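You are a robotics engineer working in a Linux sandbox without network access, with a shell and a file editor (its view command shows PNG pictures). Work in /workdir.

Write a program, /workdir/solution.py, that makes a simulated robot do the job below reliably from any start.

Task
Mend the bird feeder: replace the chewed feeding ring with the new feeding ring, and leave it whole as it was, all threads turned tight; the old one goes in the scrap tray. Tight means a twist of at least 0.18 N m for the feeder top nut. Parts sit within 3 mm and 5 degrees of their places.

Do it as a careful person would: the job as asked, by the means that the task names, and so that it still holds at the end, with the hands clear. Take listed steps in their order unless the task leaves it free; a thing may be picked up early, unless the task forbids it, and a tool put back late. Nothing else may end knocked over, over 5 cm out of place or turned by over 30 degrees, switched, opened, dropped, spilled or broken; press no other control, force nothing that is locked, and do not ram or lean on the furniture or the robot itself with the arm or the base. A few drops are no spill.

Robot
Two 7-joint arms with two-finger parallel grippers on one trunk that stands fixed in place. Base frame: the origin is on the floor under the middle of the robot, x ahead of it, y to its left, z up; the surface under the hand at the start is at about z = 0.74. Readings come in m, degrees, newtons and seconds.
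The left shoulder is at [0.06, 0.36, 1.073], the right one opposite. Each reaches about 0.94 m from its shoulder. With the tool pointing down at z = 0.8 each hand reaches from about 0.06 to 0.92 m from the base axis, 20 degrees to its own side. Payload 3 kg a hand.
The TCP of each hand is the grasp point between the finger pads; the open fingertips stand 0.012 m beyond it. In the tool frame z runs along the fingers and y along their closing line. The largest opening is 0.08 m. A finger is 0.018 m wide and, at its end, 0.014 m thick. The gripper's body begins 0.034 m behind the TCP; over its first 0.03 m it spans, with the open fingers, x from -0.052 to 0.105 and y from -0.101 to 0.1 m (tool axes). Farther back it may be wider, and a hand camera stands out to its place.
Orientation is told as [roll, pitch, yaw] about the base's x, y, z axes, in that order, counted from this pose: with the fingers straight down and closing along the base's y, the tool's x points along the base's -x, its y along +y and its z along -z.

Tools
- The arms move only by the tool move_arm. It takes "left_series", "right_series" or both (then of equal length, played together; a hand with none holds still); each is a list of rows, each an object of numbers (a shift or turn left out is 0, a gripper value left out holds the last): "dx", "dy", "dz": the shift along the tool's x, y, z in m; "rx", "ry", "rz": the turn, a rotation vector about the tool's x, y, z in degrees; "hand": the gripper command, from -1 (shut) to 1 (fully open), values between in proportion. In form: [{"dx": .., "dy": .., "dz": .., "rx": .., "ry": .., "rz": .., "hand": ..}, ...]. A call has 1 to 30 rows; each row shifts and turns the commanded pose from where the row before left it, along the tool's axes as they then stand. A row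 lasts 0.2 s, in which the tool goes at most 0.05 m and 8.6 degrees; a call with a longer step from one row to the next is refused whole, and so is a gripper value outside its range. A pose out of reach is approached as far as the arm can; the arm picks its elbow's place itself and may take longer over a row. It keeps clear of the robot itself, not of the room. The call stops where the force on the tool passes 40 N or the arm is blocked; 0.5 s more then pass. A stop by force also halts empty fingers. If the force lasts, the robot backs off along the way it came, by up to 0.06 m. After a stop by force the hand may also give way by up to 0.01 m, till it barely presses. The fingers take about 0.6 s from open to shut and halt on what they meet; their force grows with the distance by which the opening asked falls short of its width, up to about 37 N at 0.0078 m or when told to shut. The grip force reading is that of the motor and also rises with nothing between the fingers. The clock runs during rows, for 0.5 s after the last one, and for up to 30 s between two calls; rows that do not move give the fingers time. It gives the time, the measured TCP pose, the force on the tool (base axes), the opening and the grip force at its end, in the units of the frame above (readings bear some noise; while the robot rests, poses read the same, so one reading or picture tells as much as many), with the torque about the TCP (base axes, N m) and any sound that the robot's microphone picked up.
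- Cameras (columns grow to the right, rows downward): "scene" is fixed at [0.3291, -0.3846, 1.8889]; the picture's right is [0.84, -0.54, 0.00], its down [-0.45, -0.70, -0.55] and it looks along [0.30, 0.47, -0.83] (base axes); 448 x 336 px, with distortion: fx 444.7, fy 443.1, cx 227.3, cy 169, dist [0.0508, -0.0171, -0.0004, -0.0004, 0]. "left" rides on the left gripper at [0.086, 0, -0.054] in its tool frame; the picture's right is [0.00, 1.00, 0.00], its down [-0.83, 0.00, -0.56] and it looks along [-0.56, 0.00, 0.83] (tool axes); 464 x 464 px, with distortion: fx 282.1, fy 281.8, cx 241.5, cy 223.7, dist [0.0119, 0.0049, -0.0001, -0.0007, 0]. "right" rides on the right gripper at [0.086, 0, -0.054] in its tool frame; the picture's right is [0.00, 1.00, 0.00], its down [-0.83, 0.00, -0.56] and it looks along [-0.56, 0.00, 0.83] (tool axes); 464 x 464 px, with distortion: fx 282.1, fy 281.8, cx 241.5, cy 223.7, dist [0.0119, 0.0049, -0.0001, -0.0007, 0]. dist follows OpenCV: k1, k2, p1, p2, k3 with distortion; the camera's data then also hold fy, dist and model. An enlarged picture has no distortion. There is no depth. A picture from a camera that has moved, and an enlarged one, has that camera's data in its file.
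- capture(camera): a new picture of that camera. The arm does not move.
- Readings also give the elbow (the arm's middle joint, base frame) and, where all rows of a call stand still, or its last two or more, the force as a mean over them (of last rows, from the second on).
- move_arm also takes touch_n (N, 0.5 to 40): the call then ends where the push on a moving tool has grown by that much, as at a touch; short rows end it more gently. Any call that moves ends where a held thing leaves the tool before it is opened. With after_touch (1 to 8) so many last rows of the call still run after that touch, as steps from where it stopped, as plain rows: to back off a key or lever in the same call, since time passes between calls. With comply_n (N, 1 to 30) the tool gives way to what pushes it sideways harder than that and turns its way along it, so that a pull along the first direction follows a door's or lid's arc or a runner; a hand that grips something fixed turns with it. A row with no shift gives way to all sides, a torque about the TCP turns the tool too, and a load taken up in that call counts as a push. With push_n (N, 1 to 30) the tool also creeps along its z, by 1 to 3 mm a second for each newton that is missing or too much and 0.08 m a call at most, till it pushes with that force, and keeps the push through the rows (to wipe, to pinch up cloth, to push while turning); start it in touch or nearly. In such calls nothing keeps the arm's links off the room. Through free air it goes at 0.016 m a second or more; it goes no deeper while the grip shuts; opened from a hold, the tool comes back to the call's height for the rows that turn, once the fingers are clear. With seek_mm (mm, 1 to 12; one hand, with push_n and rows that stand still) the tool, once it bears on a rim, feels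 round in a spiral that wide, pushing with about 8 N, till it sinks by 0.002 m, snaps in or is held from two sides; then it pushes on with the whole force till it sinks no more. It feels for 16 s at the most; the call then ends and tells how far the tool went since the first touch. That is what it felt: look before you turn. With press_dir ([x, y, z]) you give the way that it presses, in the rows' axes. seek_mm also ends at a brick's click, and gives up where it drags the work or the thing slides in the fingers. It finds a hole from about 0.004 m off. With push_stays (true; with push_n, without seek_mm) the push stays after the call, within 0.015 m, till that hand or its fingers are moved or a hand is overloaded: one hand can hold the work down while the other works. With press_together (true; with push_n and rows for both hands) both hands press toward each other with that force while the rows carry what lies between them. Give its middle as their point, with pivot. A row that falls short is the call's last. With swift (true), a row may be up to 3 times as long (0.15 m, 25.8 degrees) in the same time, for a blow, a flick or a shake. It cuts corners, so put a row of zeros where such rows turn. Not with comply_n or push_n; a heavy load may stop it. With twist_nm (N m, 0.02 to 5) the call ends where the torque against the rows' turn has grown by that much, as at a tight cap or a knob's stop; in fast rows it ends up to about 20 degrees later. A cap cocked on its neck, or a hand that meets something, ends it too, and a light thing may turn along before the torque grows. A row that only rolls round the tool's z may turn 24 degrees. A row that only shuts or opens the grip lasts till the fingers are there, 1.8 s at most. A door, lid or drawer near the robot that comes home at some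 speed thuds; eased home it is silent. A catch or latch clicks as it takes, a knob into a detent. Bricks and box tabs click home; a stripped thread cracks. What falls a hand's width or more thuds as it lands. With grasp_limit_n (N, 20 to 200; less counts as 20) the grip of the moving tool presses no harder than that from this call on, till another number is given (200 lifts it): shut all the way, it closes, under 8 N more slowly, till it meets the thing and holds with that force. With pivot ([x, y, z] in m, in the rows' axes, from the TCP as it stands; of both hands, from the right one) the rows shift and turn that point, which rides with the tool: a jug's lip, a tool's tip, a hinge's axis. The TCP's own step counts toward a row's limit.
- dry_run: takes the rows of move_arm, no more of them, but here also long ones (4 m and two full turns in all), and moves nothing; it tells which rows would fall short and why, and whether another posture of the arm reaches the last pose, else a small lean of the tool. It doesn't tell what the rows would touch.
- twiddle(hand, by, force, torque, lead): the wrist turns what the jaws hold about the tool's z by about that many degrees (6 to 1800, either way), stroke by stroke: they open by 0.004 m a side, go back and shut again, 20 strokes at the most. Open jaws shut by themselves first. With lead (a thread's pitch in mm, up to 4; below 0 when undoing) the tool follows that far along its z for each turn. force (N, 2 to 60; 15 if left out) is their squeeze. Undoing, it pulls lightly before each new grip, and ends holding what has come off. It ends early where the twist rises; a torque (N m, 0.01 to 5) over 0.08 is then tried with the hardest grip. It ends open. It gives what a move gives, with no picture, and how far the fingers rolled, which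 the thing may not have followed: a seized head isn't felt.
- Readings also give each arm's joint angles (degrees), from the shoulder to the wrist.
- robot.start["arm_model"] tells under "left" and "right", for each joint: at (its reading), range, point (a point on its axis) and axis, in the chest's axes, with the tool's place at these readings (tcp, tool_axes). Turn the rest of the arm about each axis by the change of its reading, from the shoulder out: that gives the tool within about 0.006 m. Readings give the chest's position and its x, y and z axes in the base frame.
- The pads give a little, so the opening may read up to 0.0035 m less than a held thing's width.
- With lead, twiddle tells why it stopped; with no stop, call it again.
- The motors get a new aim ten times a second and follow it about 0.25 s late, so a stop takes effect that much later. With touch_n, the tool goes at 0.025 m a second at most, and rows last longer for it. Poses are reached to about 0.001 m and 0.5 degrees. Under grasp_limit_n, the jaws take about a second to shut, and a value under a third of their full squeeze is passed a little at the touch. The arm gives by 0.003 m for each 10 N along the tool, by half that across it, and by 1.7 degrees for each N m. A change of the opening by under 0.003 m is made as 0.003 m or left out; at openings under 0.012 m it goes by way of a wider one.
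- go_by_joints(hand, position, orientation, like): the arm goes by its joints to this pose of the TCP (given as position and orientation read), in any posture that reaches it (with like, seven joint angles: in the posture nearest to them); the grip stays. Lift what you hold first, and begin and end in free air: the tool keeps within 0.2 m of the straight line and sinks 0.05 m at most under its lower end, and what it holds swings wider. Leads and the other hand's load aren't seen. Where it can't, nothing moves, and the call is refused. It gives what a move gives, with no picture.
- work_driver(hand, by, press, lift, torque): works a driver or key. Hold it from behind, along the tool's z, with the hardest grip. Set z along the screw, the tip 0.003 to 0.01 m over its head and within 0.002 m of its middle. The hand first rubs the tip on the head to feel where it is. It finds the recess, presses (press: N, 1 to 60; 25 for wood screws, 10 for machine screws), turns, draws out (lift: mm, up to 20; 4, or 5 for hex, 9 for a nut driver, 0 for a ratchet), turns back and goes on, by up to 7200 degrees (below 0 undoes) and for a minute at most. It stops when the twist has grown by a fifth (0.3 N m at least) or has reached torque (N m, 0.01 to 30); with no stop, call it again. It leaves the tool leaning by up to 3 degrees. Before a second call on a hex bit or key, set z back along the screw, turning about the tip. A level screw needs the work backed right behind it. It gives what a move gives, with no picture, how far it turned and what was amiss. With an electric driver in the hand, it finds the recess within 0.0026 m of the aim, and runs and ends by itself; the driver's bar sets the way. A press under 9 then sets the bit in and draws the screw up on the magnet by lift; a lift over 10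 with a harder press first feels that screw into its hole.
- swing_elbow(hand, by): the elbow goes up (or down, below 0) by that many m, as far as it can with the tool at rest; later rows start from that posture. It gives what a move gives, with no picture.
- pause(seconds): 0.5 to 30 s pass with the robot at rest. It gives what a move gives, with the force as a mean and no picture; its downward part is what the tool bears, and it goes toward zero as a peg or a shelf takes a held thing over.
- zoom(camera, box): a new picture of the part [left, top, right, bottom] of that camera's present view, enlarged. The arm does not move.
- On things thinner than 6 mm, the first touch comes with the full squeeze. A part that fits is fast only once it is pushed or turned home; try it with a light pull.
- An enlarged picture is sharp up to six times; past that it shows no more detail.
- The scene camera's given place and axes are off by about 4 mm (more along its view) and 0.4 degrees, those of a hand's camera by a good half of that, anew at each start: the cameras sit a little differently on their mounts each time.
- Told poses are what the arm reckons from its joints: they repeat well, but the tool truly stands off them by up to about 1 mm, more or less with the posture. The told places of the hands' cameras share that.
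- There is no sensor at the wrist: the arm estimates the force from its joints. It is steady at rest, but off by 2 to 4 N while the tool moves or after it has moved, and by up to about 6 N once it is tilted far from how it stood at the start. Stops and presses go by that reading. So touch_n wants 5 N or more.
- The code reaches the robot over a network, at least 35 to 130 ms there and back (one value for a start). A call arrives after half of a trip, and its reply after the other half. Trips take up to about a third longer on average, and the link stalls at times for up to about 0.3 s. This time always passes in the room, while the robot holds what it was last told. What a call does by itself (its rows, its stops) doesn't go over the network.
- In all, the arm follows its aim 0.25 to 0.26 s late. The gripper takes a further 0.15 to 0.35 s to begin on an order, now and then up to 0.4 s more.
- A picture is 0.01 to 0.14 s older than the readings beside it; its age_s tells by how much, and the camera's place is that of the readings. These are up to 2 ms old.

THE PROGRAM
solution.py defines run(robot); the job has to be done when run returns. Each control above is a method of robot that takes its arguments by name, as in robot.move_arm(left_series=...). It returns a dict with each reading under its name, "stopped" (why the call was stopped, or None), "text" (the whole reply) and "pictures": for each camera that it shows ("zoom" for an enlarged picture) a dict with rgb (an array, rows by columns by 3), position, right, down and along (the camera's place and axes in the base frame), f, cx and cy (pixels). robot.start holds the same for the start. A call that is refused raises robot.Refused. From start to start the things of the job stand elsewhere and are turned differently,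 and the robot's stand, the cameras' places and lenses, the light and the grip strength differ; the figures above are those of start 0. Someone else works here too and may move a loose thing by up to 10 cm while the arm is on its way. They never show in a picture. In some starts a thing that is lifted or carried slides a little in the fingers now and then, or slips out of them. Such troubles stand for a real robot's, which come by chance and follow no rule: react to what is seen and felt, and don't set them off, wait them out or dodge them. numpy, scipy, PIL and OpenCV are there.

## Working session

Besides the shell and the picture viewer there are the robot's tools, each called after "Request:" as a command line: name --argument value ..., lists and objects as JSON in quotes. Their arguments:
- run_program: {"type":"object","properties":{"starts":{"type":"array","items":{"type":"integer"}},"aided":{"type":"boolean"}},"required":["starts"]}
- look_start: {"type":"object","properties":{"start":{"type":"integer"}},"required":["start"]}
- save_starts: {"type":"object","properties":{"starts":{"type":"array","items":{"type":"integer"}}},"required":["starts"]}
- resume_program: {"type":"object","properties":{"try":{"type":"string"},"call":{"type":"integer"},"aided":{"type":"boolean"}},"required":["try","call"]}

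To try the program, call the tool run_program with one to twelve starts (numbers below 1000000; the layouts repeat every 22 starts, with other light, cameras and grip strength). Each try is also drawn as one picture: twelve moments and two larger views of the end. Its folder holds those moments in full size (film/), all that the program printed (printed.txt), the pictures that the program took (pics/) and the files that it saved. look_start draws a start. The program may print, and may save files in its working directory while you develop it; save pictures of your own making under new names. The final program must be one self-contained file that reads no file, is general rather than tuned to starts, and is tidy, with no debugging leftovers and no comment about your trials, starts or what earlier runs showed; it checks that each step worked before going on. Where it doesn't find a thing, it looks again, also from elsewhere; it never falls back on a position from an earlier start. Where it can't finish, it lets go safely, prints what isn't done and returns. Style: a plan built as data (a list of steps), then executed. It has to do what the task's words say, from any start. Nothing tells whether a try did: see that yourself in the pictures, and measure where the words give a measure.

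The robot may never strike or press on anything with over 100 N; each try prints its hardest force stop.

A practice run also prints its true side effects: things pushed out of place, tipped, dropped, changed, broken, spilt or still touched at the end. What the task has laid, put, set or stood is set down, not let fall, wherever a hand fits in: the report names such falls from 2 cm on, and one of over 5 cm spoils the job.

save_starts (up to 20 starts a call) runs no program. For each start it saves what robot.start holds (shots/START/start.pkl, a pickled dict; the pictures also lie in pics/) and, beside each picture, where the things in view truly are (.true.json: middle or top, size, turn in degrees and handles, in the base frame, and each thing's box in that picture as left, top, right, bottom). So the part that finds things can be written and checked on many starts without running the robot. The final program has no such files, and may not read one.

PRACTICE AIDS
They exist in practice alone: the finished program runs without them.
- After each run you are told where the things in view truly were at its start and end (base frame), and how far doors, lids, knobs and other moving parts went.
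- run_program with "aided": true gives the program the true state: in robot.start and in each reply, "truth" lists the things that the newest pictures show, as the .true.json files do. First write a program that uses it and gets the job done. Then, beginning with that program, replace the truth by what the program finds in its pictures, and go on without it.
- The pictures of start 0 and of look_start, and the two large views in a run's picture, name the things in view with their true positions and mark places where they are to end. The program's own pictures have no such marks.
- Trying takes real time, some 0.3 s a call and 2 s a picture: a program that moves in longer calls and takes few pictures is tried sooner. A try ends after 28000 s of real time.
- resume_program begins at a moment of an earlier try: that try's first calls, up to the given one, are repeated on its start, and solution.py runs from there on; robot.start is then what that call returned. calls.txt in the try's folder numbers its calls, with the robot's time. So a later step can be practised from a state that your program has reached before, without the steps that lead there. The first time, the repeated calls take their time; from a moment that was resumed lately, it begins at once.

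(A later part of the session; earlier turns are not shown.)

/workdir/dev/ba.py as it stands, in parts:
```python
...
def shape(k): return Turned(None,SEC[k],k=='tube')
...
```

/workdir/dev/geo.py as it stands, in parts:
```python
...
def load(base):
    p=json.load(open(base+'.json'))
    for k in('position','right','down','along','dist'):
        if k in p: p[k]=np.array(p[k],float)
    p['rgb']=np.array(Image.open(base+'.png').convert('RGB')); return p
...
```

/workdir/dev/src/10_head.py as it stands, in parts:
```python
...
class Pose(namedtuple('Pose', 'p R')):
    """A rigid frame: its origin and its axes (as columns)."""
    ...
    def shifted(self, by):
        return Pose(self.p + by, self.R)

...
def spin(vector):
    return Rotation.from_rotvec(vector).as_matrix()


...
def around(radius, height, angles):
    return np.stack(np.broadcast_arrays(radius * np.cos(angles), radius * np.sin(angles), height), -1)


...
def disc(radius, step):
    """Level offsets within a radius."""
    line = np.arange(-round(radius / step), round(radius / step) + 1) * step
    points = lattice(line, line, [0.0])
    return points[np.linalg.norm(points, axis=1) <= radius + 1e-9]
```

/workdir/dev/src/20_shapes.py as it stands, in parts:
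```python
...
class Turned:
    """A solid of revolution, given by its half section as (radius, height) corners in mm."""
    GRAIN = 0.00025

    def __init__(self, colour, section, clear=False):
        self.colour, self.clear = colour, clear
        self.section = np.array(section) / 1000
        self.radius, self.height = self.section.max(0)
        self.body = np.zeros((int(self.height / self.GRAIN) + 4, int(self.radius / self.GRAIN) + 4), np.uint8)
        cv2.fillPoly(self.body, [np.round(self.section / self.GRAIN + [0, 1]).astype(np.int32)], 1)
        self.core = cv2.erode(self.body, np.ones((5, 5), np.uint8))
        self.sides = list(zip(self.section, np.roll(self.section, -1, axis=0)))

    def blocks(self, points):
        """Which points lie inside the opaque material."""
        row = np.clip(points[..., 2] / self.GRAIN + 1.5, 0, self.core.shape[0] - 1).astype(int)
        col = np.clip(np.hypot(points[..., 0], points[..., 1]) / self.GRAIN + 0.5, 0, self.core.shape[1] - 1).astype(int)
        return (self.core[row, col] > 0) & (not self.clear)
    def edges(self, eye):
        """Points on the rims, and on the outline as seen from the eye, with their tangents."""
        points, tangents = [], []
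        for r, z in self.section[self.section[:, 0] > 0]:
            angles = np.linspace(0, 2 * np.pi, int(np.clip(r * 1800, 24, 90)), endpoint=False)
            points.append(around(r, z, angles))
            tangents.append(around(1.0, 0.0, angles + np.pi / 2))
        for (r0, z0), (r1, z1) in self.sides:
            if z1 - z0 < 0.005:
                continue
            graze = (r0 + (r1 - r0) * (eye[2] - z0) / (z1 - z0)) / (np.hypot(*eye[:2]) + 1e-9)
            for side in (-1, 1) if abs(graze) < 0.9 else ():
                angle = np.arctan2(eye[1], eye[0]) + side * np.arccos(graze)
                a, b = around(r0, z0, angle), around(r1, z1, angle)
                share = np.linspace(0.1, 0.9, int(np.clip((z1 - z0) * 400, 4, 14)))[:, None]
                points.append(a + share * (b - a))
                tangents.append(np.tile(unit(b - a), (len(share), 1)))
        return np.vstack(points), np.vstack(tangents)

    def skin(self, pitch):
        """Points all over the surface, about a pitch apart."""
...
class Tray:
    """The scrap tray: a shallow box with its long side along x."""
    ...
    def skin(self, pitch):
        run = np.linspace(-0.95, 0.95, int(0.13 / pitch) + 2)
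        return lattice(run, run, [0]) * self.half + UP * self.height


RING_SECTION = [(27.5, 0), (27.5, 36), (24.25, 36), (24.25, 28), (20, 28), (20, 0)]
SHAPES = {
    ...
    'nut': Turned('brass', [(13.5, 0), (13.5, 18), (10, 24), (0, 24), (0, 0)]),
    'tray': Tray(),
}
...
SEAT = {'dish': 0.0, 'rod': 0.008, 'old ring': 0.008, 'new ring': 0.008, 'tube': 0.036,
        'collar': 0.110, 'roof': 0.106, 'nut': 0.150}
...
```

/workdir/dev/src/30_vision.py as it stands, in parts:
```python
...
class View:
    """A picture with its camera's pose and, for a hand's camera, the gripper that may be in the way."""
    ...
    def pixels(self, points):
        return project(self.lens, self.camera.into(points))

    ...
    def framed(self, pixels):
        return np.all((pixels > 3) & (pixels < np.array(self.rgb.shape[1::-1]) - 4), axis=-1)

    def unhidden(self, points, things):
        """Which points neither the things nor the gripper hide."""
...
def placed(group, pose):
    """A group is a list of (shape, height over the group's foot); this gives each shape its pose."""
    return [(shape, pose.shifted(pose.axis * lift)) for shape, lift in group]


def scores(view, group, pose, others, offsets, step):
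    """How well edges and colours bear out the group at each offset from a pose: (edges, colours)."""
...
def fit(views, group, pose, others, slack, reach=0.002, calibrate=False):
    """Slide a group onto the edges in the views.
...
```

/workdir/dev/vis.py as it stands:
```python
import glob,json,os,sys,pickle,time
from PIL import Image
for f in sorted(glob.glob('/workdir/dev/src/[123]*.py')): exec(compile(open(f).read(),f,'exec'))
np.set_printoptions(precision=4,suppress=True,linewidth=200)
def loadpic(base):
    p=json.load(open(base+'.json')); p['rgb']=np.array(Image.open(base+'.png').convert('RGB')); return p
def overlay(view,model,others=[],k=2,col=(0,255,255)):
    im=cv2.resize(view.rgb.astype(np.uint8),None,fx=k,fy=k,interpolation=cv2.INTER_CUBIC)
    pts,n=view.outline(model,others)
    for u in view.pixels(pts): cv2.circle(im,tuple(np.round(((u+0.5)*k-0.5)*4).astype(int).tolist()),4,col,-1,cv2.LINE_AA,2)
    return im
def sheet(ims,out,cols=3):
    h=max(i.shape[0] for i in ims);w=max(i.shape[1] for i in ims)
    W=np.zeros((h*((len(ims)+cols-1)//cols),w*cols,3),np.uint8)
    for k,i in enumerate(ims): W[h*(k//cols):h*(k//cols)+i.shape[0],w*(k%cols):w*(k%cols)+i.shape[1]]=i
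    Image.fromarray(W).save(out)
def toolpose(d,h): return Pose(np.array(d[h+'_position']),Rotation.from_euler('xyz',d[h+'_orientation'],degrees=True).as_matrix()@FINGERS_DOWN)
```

View /workdir/dev/m.png

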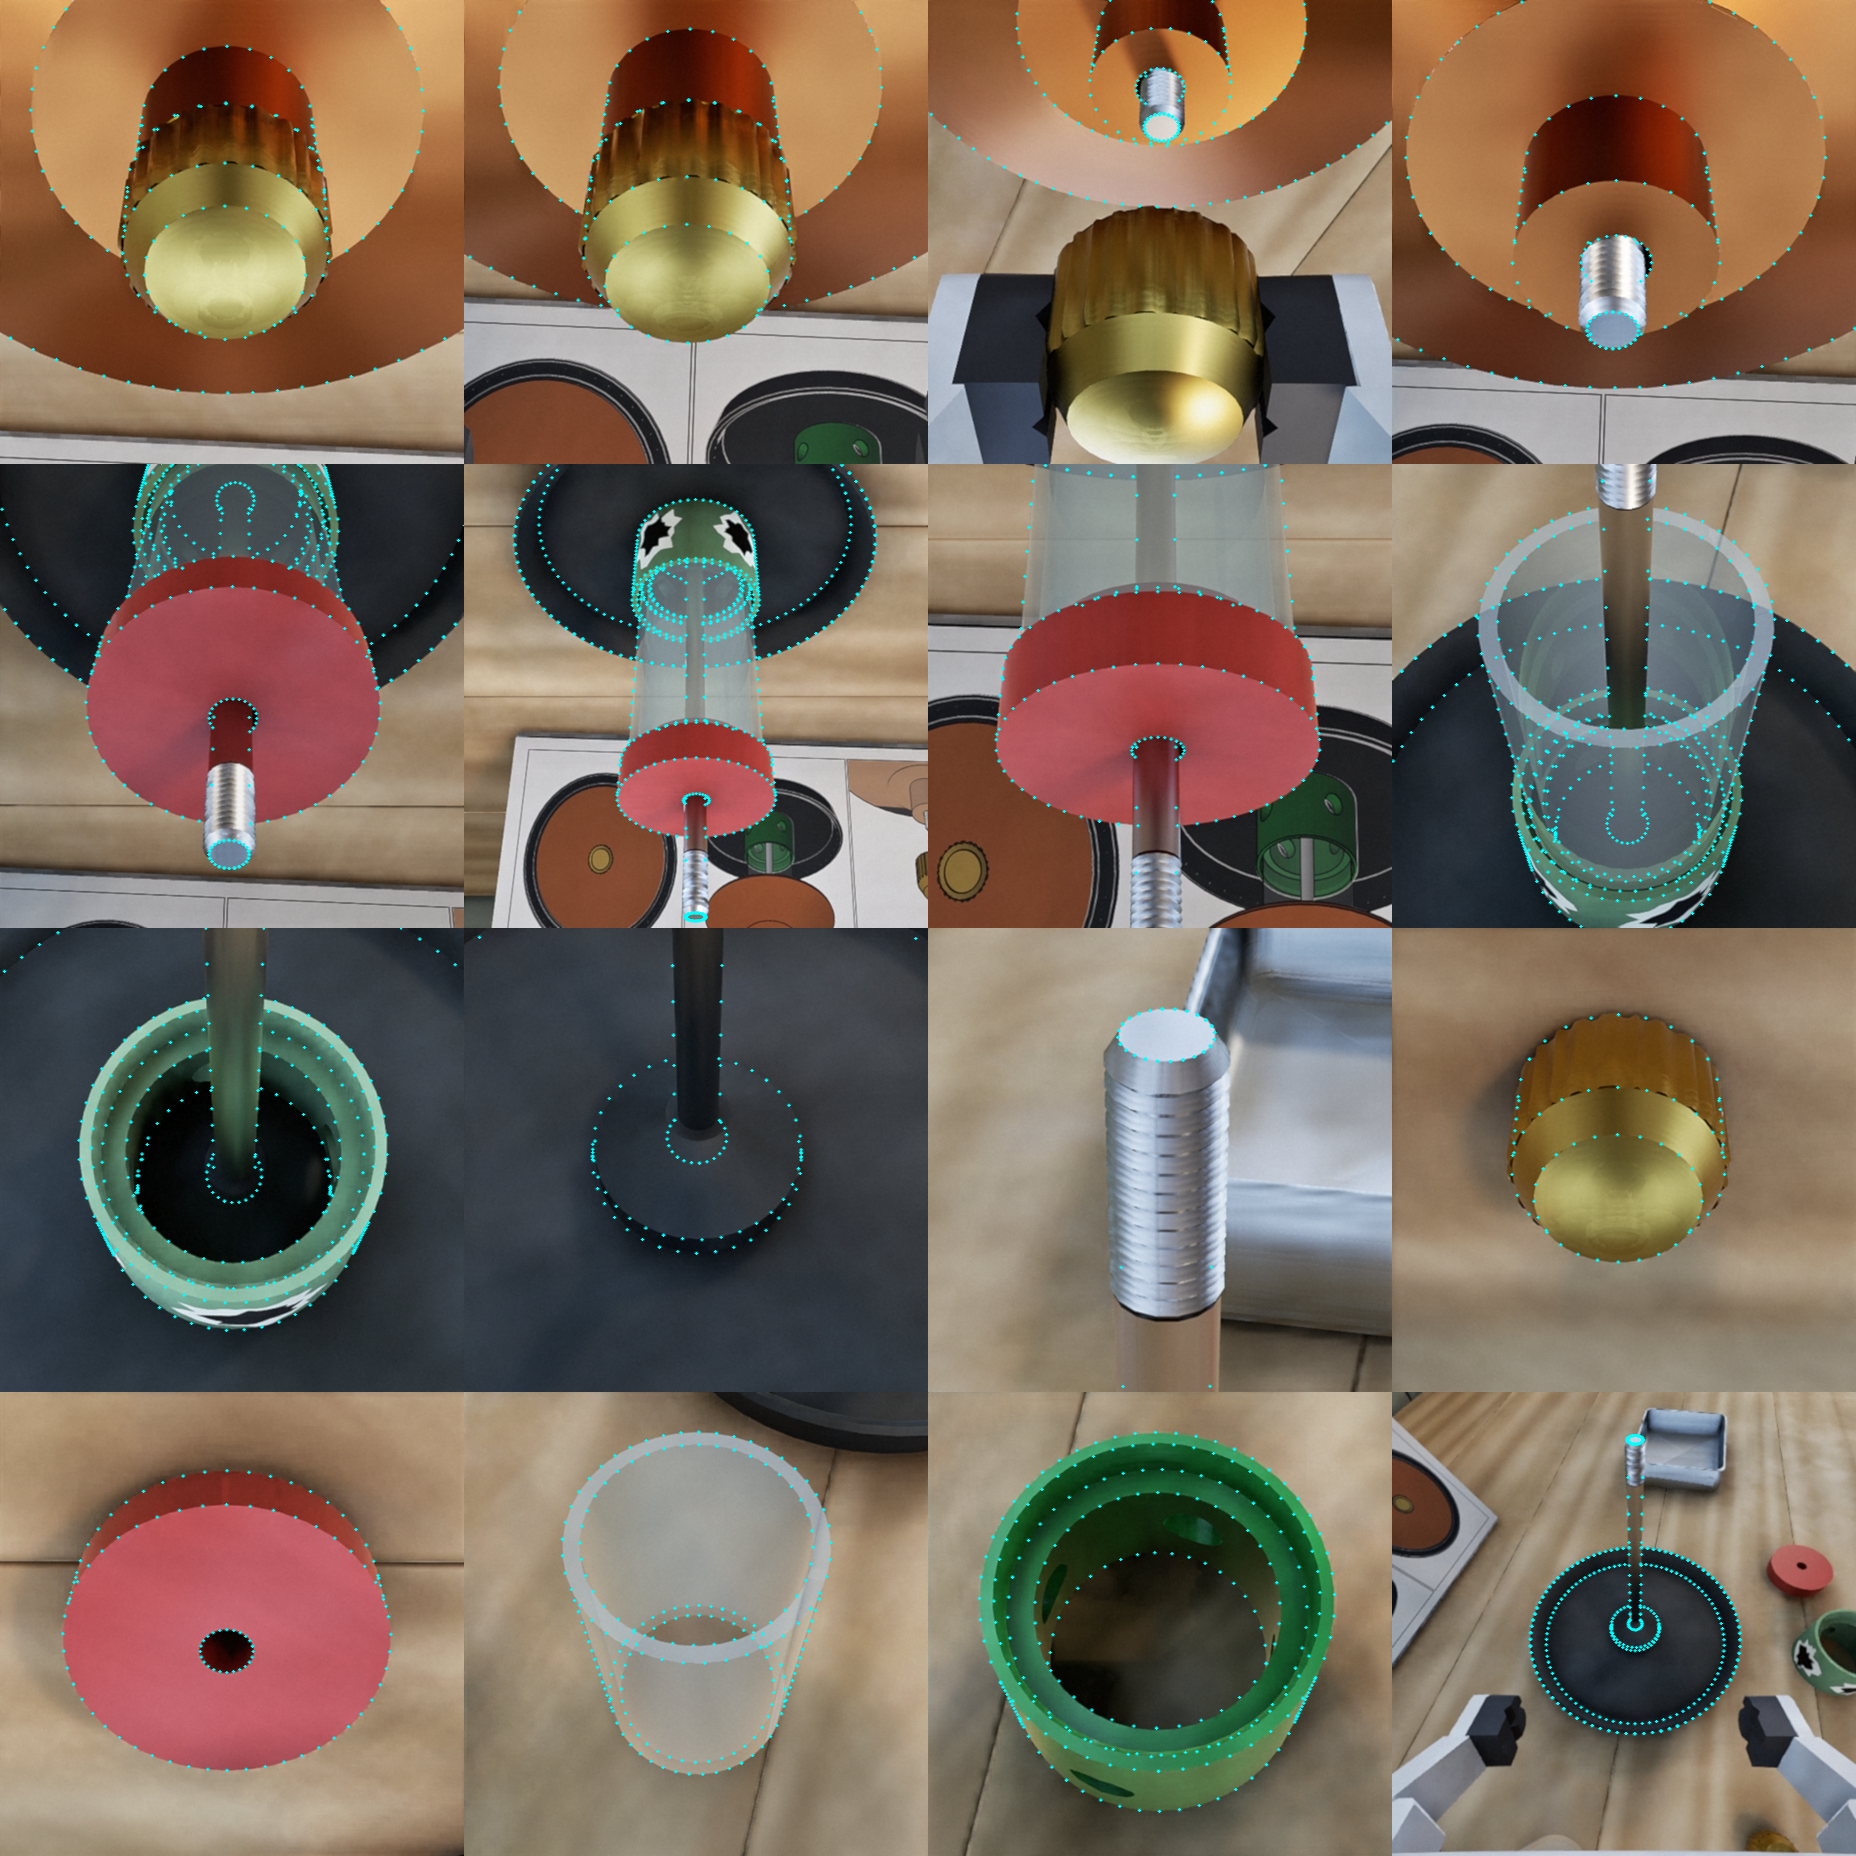

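```bash
cd /workdir/dev; python - <<'E'
import re
s=open('src/20_shapes.py').read()
s=s.replace('''    """A solid of revolution, given by its half section as (radius, height) corners in mm."""
    GRAIN = 0.00025

    def __init__(self, colour, section, clear=False):
        self.colour, self.clear = colour, clear
''','''    """A solid of revolution, given by its half section as (radius, height) corners in mm.

    The first `rims` corners show as edges in a picture.
    """
    GRAIN = 0.00025

    def __init__(self, colour, rims, section, clear=False):
        self.colour, self.rims, self.clear = colour, rims, clear
''')
s=s.replace("for r, z in self.section[self.section[:, 0] > 0]:","for r, z in self.section[:self.rims]:")
s=s.replace("for (r0, z0), (r1, z1) in self.sides:","for (r0, z0), (r1, z1) in self.sides[:self.rims - 1]:")
a=s.index('RING_SECTION ='); b=s.index("    'tray': Tray(),")
s=s[:a]+'''RING_SECTION = [(28.1, 0), (28.05, 35.9), (25.8, 35.9), (24.6, 28.3), (20.3, 28.3), (20.5, 0)]
SHAPES = {
    'dish': Turned('black', 2, [(77.7, 0), (84.4, 17.6), (81, 17.6), (76, 8), (0, 8), (0, 0)]),
    'rod': Turned(None, 3, [(4, 0), (4, 151.2), (3, 153.2), (0, 153.2), (0, 0)]),
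    'old ring': Turned('pale green', 5, RING_SECTION),
    'new ring': Turned('green', 5, RING_SECTION),
    'tube': Turned(None, 4, [(24.35, 0), (24.35, 80), (21.2, 80), (21.2, 0)], clear=True),
    'collar': Turned('red', 3, [(26.9, 5.9), (26.9, 17.8), (4.4, 17.8), (4.4, 0), (20, 0), (20, 5.9)]),
    'roof': Turned('copper', 6, [(71.1, 0), (71.1, 1.4), (29.4, 24.5), (12.9, 24.5), (12.9, 43.4), (4.4, 43.4),
                                 (4.4, 22), (28, 22), (68, 0)]),
    'nut': Turned('brass', 3, [(13.5, 0), (13.1, 15.5), (10, 20.4), (0, 23), (0, 0)]),
'''+s[b:]
open('src/20_shapes.py','w').write(s)
E
cat >> src/30_vision.py <<'E'
def peaks(offsets, values, apart, count):
    """Indices of the best values that lie some way apart."""
    values, best = values.copy(), []
    while len(best) < count and np.isfinite(values).any():
        best.append(np.argmax(values))
        values[np.linalg.norm(offsets - offsets[best[-1]], axis=1) < apart] = -np.inf
    return best


def locate(view, group, guesses, others, radius, slack):
    """The pose of the group within a radius of one of the guesses, or None."""
    size = max(shape.radius for shape, _ in group)
    step = min(max(radius / 14, 0.0005), size / 6, 0.006)
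    offsets, rough = disc(radius, step), []
    for guess in guesses:
        edges, colours = scores(view, group, guess, others, offsets, step)
        merit = edges + 0.5 * np.minimum(colours, 0.6)
        rough += [(merit[i], guess.shifted(offsets[i])) for i in peaks(offsets, merit, size / 2, 2)]
    best, best_merit = None, 0
    for _, pose in sorted(rough, key=lambda r: -r[0])[:3]:
        fine = max(step / 3, 0.0004)
        offsets = disc(5 * fine, fine)
        pose = pose.shifted(offsets[np.argmax(scores(view, group, pose, others, offsets, fine)[0])])
        pose = fit([view], group, pose, others, slack, min(0.002, size / 4))[0]
        edges, colours = (s[0] for s in scores(view, group, pose, others, np.zeros((1, 3)), 0.0004))
        NOTE('locate', view, group, pose, others, edges, colours)
        merit = edges + 0.5 * min(colours, 0.6)
        if edges > 0.33 and colours > 0.3 and merit > best_merit:
            best, best_merit = pose, merit
    return best


E
cat > t2.py <<'E'
exec(open('/workdir/dev/vis.py').read())
log=[]
def NOTE(k,view,group,pose,others,e,c): log.append((pose.p.copy(),e,c))
def G(*n): return [(SHAPES[k],SEAT.get(k,0) if len(n)>1 else 0) for k in n]
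def truth(s):
    T={}
    for c in('scene','left','right'):
        d=json.load(open(f'/workdir/shots/{s}/pics/000_{c}.true.json'))
        for t in (d if isinstance(d,list) else d['things']): T[t['name']]=t
    return T
stats={}
for s in range(int(sys.argv[1]),int(sys.argv[2])):
    d=pickle.load(open(f'/workdir/shots/{s}/start.pkl','rb')); T=truth(s)
    for c in ('left','right','scene'):
        v=View(d['pictures'][c],None,*((toolpose(d,c),0.08) if c!='scene' else ()))
        out=[]
        for name,g,slack in (('bird feeder dish',G('dish','roof','nut'),(.005,.005,1,1e-3)),('new feeding ring',G('new ring'),(.005,.003,1,1e-3)),('scrap tray',G('tray'),(.005,.003,1,10))):
            tc=np.array(T[name]['centre']); yaw=T[name]['yaw'] if name=='scrap tray' else 0
            log.clear(); t=time.time()
            gs=[Pose(np.array([tc[0]+.04,tc[1]-.05,.74]),spin(UP*np.radians(a))) for a in (range(0,180,15) if name=='scrap tray' else [0])]
            if not v.framed(v.pixels(tc)): out.append(' '*44); continue
            p=locate(v,g,gs,[],0.12,slack)
            tr=[l for l in log if np.linalg.norm(l[0][:2]-tc[:2])<0.02]; fa=[l for l in log if np.linalg.norm(l[0][:2]-tc[:2])>=0.02]
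            f=lambda L:'%.2f/%.2f'%max(L,key=lambda l:l[1])[1:] if L else '    -    '
            out.append('%s T %s F %s %.1fs'%('  none    ' if p is None else '%4.0f %4.0f '%tuple(1000*(p.p[:2]-tc[:2])),f(tr),f(fa),time.time()-t)+'    |')
        print(s,c[:2],*out)
E
python t2.py 0 12 > a.txt & python t2.py 12 24 > b.txt; wait; cat a.txt b.txt
```

```text
0 le    5    4  T 0.61/0.52 F 0.14/0.00 0.3s    |   none     T     -     F 0.47/0.00 0.1s    |  -27   39  T     -     F 0.55/0.96 0.2s    |
0 ri   -4    0  T 0.41/0.67 F 0.21/0.57 0.3s    |   none     T     -     F 0.02/0.00 0.1s    |   -3    2  T 0.85/0.86 F     -     0.2s    |
0 sc   -3   12  T 0.42/0.49 F 0.16/0.00 0.2s    |   -0   14  T 0.70/0.63 F     -     0.1s    |   -5   11  T 0.77/0.69 F     -     0.2s    |
1 le    1   -4  T 0.66/0.76 F 0.17/0.47 0.3s    |   -2   -3  T 0.73/0.79 F     -     0.1s    |                                             
1 ri                                                                                            -12   10  T 0.87/0.18 F     -     0.2s    |
1 sc   -1    2  T 0.66/0.61 F 0.06/0.00 0.2s    |    0    3  T 0.80/0.86 F     -     0.1s    |   -5   16  T 0.71/0.88 F 0.62/0.75 0.2s    |
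2 le   none     T 0.72/0.11 F 0.14/0.43 0.3s    |   -5   -3  T 0.77/0.79 F     -     0.1s    |                                             
2 ri                                                                                             -1    4  T 0.90/0.79 F 0.54/0.80 0.2s    |
2 sc   none     T 0.32/0.05 F 0.15/0.00 0.2s    |   -1  -11  T 0.76/0.79 F     -     0.1s    |  -13  -57  T     -     F 0.65/0.84 0.2s    |
3 le   -1   -3  T 0.74/0.69 F 0.03/0.25 0.3s    |   -2    0  T 0.83/0.65 F     -     0.1s    |                                             
3 ri   -2    2  T 0.59/0.85 F 0.05/0.55 0.3s    |                                                 1    4  T 0.87/0.77 F 0.56/0.58 0.2s    |
3 sc    1   -4  T 0.65/0.74 F 0.14/0.00 0.2s    |    1   -4  T 0.82/0.71 F     -     0.1s    |  -16   16  T 0.57/0.78 F 0.67/0.68 0.2s    |
4 le    1   -2  T 0.79/0.33 F 0.22/0.00 0.3s    |   none     T     -     F 0.39/0.00 0.1s    |                                             
4 ri                                                                                                                                       
4 sc    3    1  T 0.63/0.47 F 0.10/0.40 0.2s    |   none     T     -     F 0.37/0.00 0.1s    |   19 -144  T     -     F 0.69/0.75 0.2s    |
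5 le   -2    2  T 0.72/0.63 F 0.16/0.00 0.3s    |    5    4  T 0.61/0.70 F     -     0.1s    |                                             
5 ri                                                                                             -0    8  T 0.85/0.90 F 0.69/0.70 0.2s    |
5 sc   -3   -5  T 0.66/0.60 F 0.23/0.00 0.2s    |   -2   -2  T 0.77/0.64 F     -     0.1s    |   none     T     -     F 0.32/1.00 0.2s    |
6 le   -3    1  T 0.72/0.44 F 0.07/0.32 0.3s    |   -2    5  T 0.78/0.70 F     -     0.1s    |  -13   16  T 0.64/1.00 F 0.66/1.00 0.2s    |
6 ri                                                                                             -1   -1  T 0.84/1.00 F     -     0.2s    |
6 sc   none     T 0.61/0.25 F 0.09/0.11 0.2s    |    3   -7  T 0.76/0.63 F     -     0.1s    |    2   26  T 0.46/0.68 F 0.56/0.52 0.2s    |
7 le    6   -4  T 0.78/0.52 F 0.17/0.52 0.2s    |    6   -3  T 0.83/0.72 F     -     0.1s    |                                             
7 ri                                                                                             -0    2  T 0.86/0.89 F     -     0.2s    |
7 sc   -0    2  T 0.66/0.47 F 0.13/0.00 0.2s    |   -1    3  T 0.81/0.71 F     -     0.1s    |   -3   14  T 0.75/0.82 F 0.67/0.80 0.2s    |
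8 le   -4    1  T 0.74/0.73 F 0.12/0.60 0.2s    |   -4    0  T 0.82/0.75 F     -     0.1s    |                                             
8 ri   -1    2  T 0.71/0.53 F 0.04/0.58 0.3s    |                                                -2    4  T 0.80/0.76 F     -     0.2s    |
8 sc   none     T 0.47/0.01 F 0.14/0.00 0.2s    |    3    4  T 0.84/0.71 F 0.45/0.45 0.1s    |    0   10  T 0.69/0.54 F 0.59/0.56 0.2s    |
9 le    4   -4  T 0.73/0.66 F 0.05/0.44 0.3s    |    2   -2  T 0.75/0.78 F     -     0.1s    |   -5    1  T 0.68/0.99 F 0.53/0.69 0.2s    |
9 ri                                                                                             -1    3  T 0.87/0.91 F     -     0.2s    |
9 sc    2   -3  T 0.65/0.65 F 0.13/0.44 0.2s    |    1   -4  T 0.62/0.63 F     -     0.1s    |  -13   58  T 0.46/0.95 F 0.49/0.63 0.2s    |
10 le    4   -2  T 0.68/0.50 F 0.12/0.00 0.2s    |    6   -0  T 0.76/0.63 F     -     0.1s    |                                             
10 ri    6   -3  T 0.60/0.76 F 0.07/0.58 0.3s    |                                                 5   -0  T 0.89/0.86 F 0.49/0.64 0.2s    |
10 sc   -5    0  T 0.65/0.59 F 0.27/0.00 0.2s    |   none     T     -     F 0.37/0.00 0.1s    |   -5   -5  T 0.71/0.91 F     -     0.2s    |
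11 le    1    1  T 0.67/0.84 F 0.05/0.55 0.3s    |   -0    2  T 0.76/0.71 F     -     0.1s    |                                             
11 ri                                                                                             -1   -1  T 0.90/0.87 F     -     0.2s    |
11 sc   -3   10  T 0.60/0.43 F 0.14/0.29 0.2s    |   -3    8  T 0.75/0.59 F     -     0.1s    |   -7 -116  T     -     F 0.52/0.51 0.2s    |
12 le    0   -3  T 0.77/0.35 F 0.25/0.00 0.3s    |    6    4  T 0.81/0.65 F     -     0.1s    |   -1   -3  T 0.70/0.99 F 0.65/0.74 0.2s    |
12 ri   -5   -1  T 0.70/0.73 F 0.06/0.58 0.3s    |                                                -4    1  T 0.88/0.65 F 0.72/0.60 0.2s    |
12 sc    9  -11  T 0.68/0.39 F 0.14/0.00 0.2s    |    9   -9  T 0.80/0.70 F     -     0.1s    |    8  -13  T 0.65/0.82 F     -     0.2s    |
13 le    0   -0  T 0.81/0.51 F 0.15/0.08 0.2s    |    1   -1  T 0.67/0.55 F     -     0.1s    |                                             
13 ri                                                 1    1  T 0.74/0.77 F     -     0.1s    |   -3   -2  T 0.87/0.90 F     -     0.2s    |
13 sc   -3    8  T 0.65/0.66 F 0.28/0.00 0.2s    |   -1   14  T 0.78/0.58 F     -     0.1s    |   -6   -1  T 0.75/0.95 F 0.53/0.78 0.2s    |
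14 le   none     T 0.66/0.23 F 0.22/0.00 0.3s    |    6    4  T 0.51/0.64 F     -     0.1s    |                                             
14 ri                                                                                             -4    2  T 0.89/0.33 F 0.42/0.99 0.2s    |
14 sc    5   -4  T 0.46/0.46 F 0.15/0.00 0.2s    |    5   -4  T 0.58/0.78 F     -     0.1s    |  -32   48  T     -     F 0.56/0.48 0.2s    |
15 le    2   -4  T 0.77/0.74 F 0.14/0.39 0.2s    |    3   -0  T 0.77/0.71 F     -     0.1s    |                                             
15 ri    9    6  T 0.62/0.54 F 0.10/0.57 0.3s    |                                                 6   -0  T 0.92/0.93 F     -     0.2s    |
15 sc   -3    1  T 0.66/0.60 F 0.20/0.00 0.2s    |   -2    0  T 0.72/0.69 F     -     0.1s    |  -16   30  T     -     F 0.63/0.93 0.2s    |
16 le   -2    0  T 0.72/0.30 F 0.20/0.03 0.3s    |    2    6  T 0.80/0.63 F     -     0.1s    |   -6    3  T 0.91/0.72 F 0.66/0.69 0.2s    |
16 ri                                                                                             -3   -4  T 0.86/0.99 F 0.67/0.84 0.2s    |
16 sc    5  -10  T 0.65/0.52 F     -     0.2s    |    5   -8  T 0.82/0.71 F     -     0.1s    |    7  -12  T 0.58/0.77 F 0.49/0.97 0.2s    |
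17 le   -0   -2  T 0.68/0.58 F 0.05/0.49 0.3s    |    1   -3  T 0.80/0.65 F     -     0.1s    |                                             
17 ri    2   -2  T 0.51/0.88 F 0.16/0.37 0.3s    |                                                -0   -1  T 0.88/0.99 F     -     0.2s    |
17 sc    3    6  T 0.70/0.63 F 0.08/0.41 0.2s    |    4    6  T 0.78/0.68 F     -     0.1s    |   -2   11  T 0.81/0.87 F 0.62/0.87 0.2s    |
18 le   -3   -0  T 0.69/0.64 F 0.04/0.00 0.3s    |    1   -3  T 0.83/0.83 F     -     0.1s    |                                             
18 ri    2   -2  T 0.75/0.41 F 0.11/0.54 0.3s    |   -3   -4  T 0.61/0.67 F     -     0.1s    |    1   -0  T 0.87/0.86 F     -     0.2s    |
18 sc   -3    7  T 0.50/0.53 F 0.16/0.33 0.2s    |   -4    1  T 0.61/0.51 F 0.39/0.37 0.1s    |   -8    2  T 0.67/0.94 F 0.60/0.77 0.2s    |
19 le   none     T 0.80/0.29 F 0.18/0.00 0.3s    |   -1    3  T 0.79/0.69 F     -     0.1s    |                                             
19 ri    0   -2  T 0.71/0.49 F 0.01/0.65 0.3s    |                                                -4    0  T 0.83/0.53 F     -     0.2s    |
19 sc   -3    9  T 0.67/0.60 F 0.10/0.46 0.2s    |   -1   17  T 0.85/0.57 F     -     0.1s    |   -2    4  T 0.81/0.88 F     -     0.2s    |
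20 le   -0   -2  T 0.73/0.69 F 0.16/0.00 0.2s    |    2   -2  T 0.80/0.77 F     -     0.1s    |                                             
20 ri                                                                                             -3    5  T 0.84/0.90 F     -     0.2s    |
20 sc    5   -6  T 0.63/0.66 F 0.15/0.00 0.2s    |    5   -7  T 0.79/0.62 F     -     0.1s    |    2   -1  T 0.69/0.91 F 0.66/0.69 0.1s    |
21 le   -3   -0  T 0.73/0.40 F 0.13/0.54 0.3s    |   -1    1  T 0.85/0.59 F     -     0.1s    |                                             
21 ri   -5    3  T 0.74/0.50 F 0.12/0.53 0.2s    |                                                -4   -0  T 0.85/0.87 F 0.47/0.79 0.2s    |
21 sc    6   -3  T 0.70/0.40 F 0.25/0.39 0.2s    |    7    1  T 0.58/0.56 F     -     0.1s    |    3   -4  T 0.75/0.61 F 0.60/0.51 0.2s    |
22 le    0   -2  T 0.67/0.56 F 0.16/0.00 0.3s    |   none     T     -     F 0.25/0.00 0.1s    |  -13   19  T 0.50/0.86 F 0.54/0.82 0.2s    |
22 ri                                                 2   -4  T 0.62/0.75 F 0.27/0.31 0.1s    |   -0    2  T 0.85/0.87 F     -     0.2s    |
22 sc    2    7  T 0.70/0.60 F 0.10/0.00 0.2s    |    4    8  T 0.79/0.69 F 0.37/0.45 0.1s    |   -2   39  T     -     F 0.70/0.98 0.2s    |
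23 le    1   -3  T 0.64/0.57 F 0.13/0.47 0.3s    |    2   -2  T 0.74/0.74 F     -     0.1s    |                                             
23 ri                                                                                              1    4  T 0.79/0.53 F     -     0.2s    |
23 sc   none     T 0.55/0.18 F 0.12/0.49 0.2s    |   16   -9  T 0.77/0.81 F 0.61/0.00 0.1s    |   18   59  T     -     F 0.62/0.75 0.2s    |
```

```bash
cd /workdir/dev; cat > t3.py <<'E'
exec(open('/workdir/dev/t2.py').read().split('stats={}')[0])
acc={}
ims=[]
for s in range(24):
    d=pickle.load(open(f'/workdir/shots/{s}/start.pkl','rb')); T=truth(s)
    for c in ('left','right','scene'):
        v=View(d['pictures'][c],None,*((toolpose(d,c),0.08) if c!='scene' else ()))
        for name,names in (('bird feeder dish',('dish','roof','nut')),('new feeding ring',('new ring',)),('scrap tray',('tray',))):
            g=G(*names); tc=np.array(T[name]['centre']); yaw=T[name]['yaw'] if name=='scrap tray' else 0
            if not v.framed(v.pixels(tc)): continue
            p=Pose(np.array([*tc[:2],.74]),spin(UP*np.radians(yaw))); off=disc(.015,.001); e,_=scores(v,g,p,[],off,.001)
            if e.max()<0.55: continue
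            p=fit([v],g,p.shifted(off[e.argmax()]),[],(.005,.005,1,3))[0]; m=placed(g,p)
            for n,(sh,pl) in zip(names,m):
                sk=pl.out(sh.skin(sh.radius/5)); sk=sk[v.unhidden(sk,m)&v.framed(v.pixels(sk))]
                if len(sk)>8: acc.setdefault((n,c=='scene'),[]).append(np.r_[s,np.median(v.hsv[tuple(np.round(v.pixels(sk)).astype(int).T[::-1])],0)])
            if name=='scrap tray' and c=='right' and len(ims)<12:
                u=(v.pixels(tc)*4).astype(int); im=np.pad(overlay(v,m,k=4),((250,250),(250,250),(0,0))); ims.append(im[u[1]:u[1]+500,u[0]:u[0]+500])
            if name=='bird feeder dish':
                sk=p.out(around(.13,0,np.arange(60)*.105)); sk=sk[v.unhidden(sk,m)&v.framed(v.pixels(sk))]
                acc.setdefault(('table',c=='scene'),[]).append(np.r_[s,np.median(v.hsv[tuple(np.round(v.pixels(sk)).astype(int).T[::-1])],0)])
for k in sorted(acc):
    a=np.array(acc[k]); print(k,len(a),[np.percentile(a[:,i],[0,10,50,90,100]).round(2).tolist() for i in (1,2,3)])
sheet(ims,'m.png',4)
E
python t3.py
```

```text
('dish', False) 32 [[32.2, 54.75, 192.91, 209.41, 216.42], [0.09, 0.13, 0.19, 0.24, 0.28], [0.09, 0.1, 0.12, 0.13, 0.17]]
('dish', True) 18 [[55.35, 60.08, 191.68, 209.72, 212.5], [0.14, 0.16, 0.21, 0.24, 0.3], [0.11, 0.11, 0.13, 0.17, 0.22]]
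('new ring', False) 23 [[104.04, 110.84, 119.07, 123.97, 133.79], [0.51, 0.53, 0.62, 0.67, 0.7], [0.18, 0.2, 0.23, 0.29, 0.32]]
('new ring', True) 22 [[100.9, 109.68, 122.73, 128.1, 133.6], [0.49, 0.51, 0.55, 0.61, 0.63], [0.16, 0.2, 0.26, 0.31, 0.37]]
('nut', False) 28 [[28.06, 30.37, 37.05, 44.28, 49.99], [0.37, 0.47, 0.63, 0.78, 0.84], [0.26, 0.3, 0.38, 0.52, 0.61]]
('nut', True) 18 [[35.22, 35.8, 38.98, 43.61, 48.77], [0.25, 0.4, 0.53, 0.66, 0.68], [0.32, 0.36, 0.44, 0.53, 0.68]]
('roof', False) 32 [[20.71, 21.51, 23.53, 25.07, 26.02], [0.52, 0.57, 0.63, 0.69, 0.74], [0.33, 0.41, 0.48, 0.57, 0.65]]
('roof', True) 18 [[22.3, 22.44, 23.89, 25.93, 26.96], [0.37, 0.43, 0.58, 0.63, 0.71], [0.4, 0.46, 0.55, 0.66, 0.75]]
('table', False) 32 [[25.3, 28.3, 32.05, 34.65, 38.33], [0.14, 0.25, 0.33, 0.4, 0.47], [0.49, 0.53, 0.59, 0.66, 0.73]]
('table', True) 18 [[29.0, 29.26, 32.55, 36.64, 40.04], [0.14, 0.25, 0.32, 0.37, 0.44], [0.53, 0.55, 0.64, 0.71, 0.83]]
('tray', False) 27 [[209.0, 211.51, 213.89, 220.5, 230.81], [0.14, 0.17, 0.23, 0.32, 0.4], [0.35, 0.4, 0.57, 0.68, 0.84]]
('tray', True) 17 [[209.14, 210.3, 214.85, 219.91, 223.38], [0.15, 0.18, 0.24, 0.29, 0.34], [0.36, 0.41, 0.53, 0.62, 0.73]]
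```

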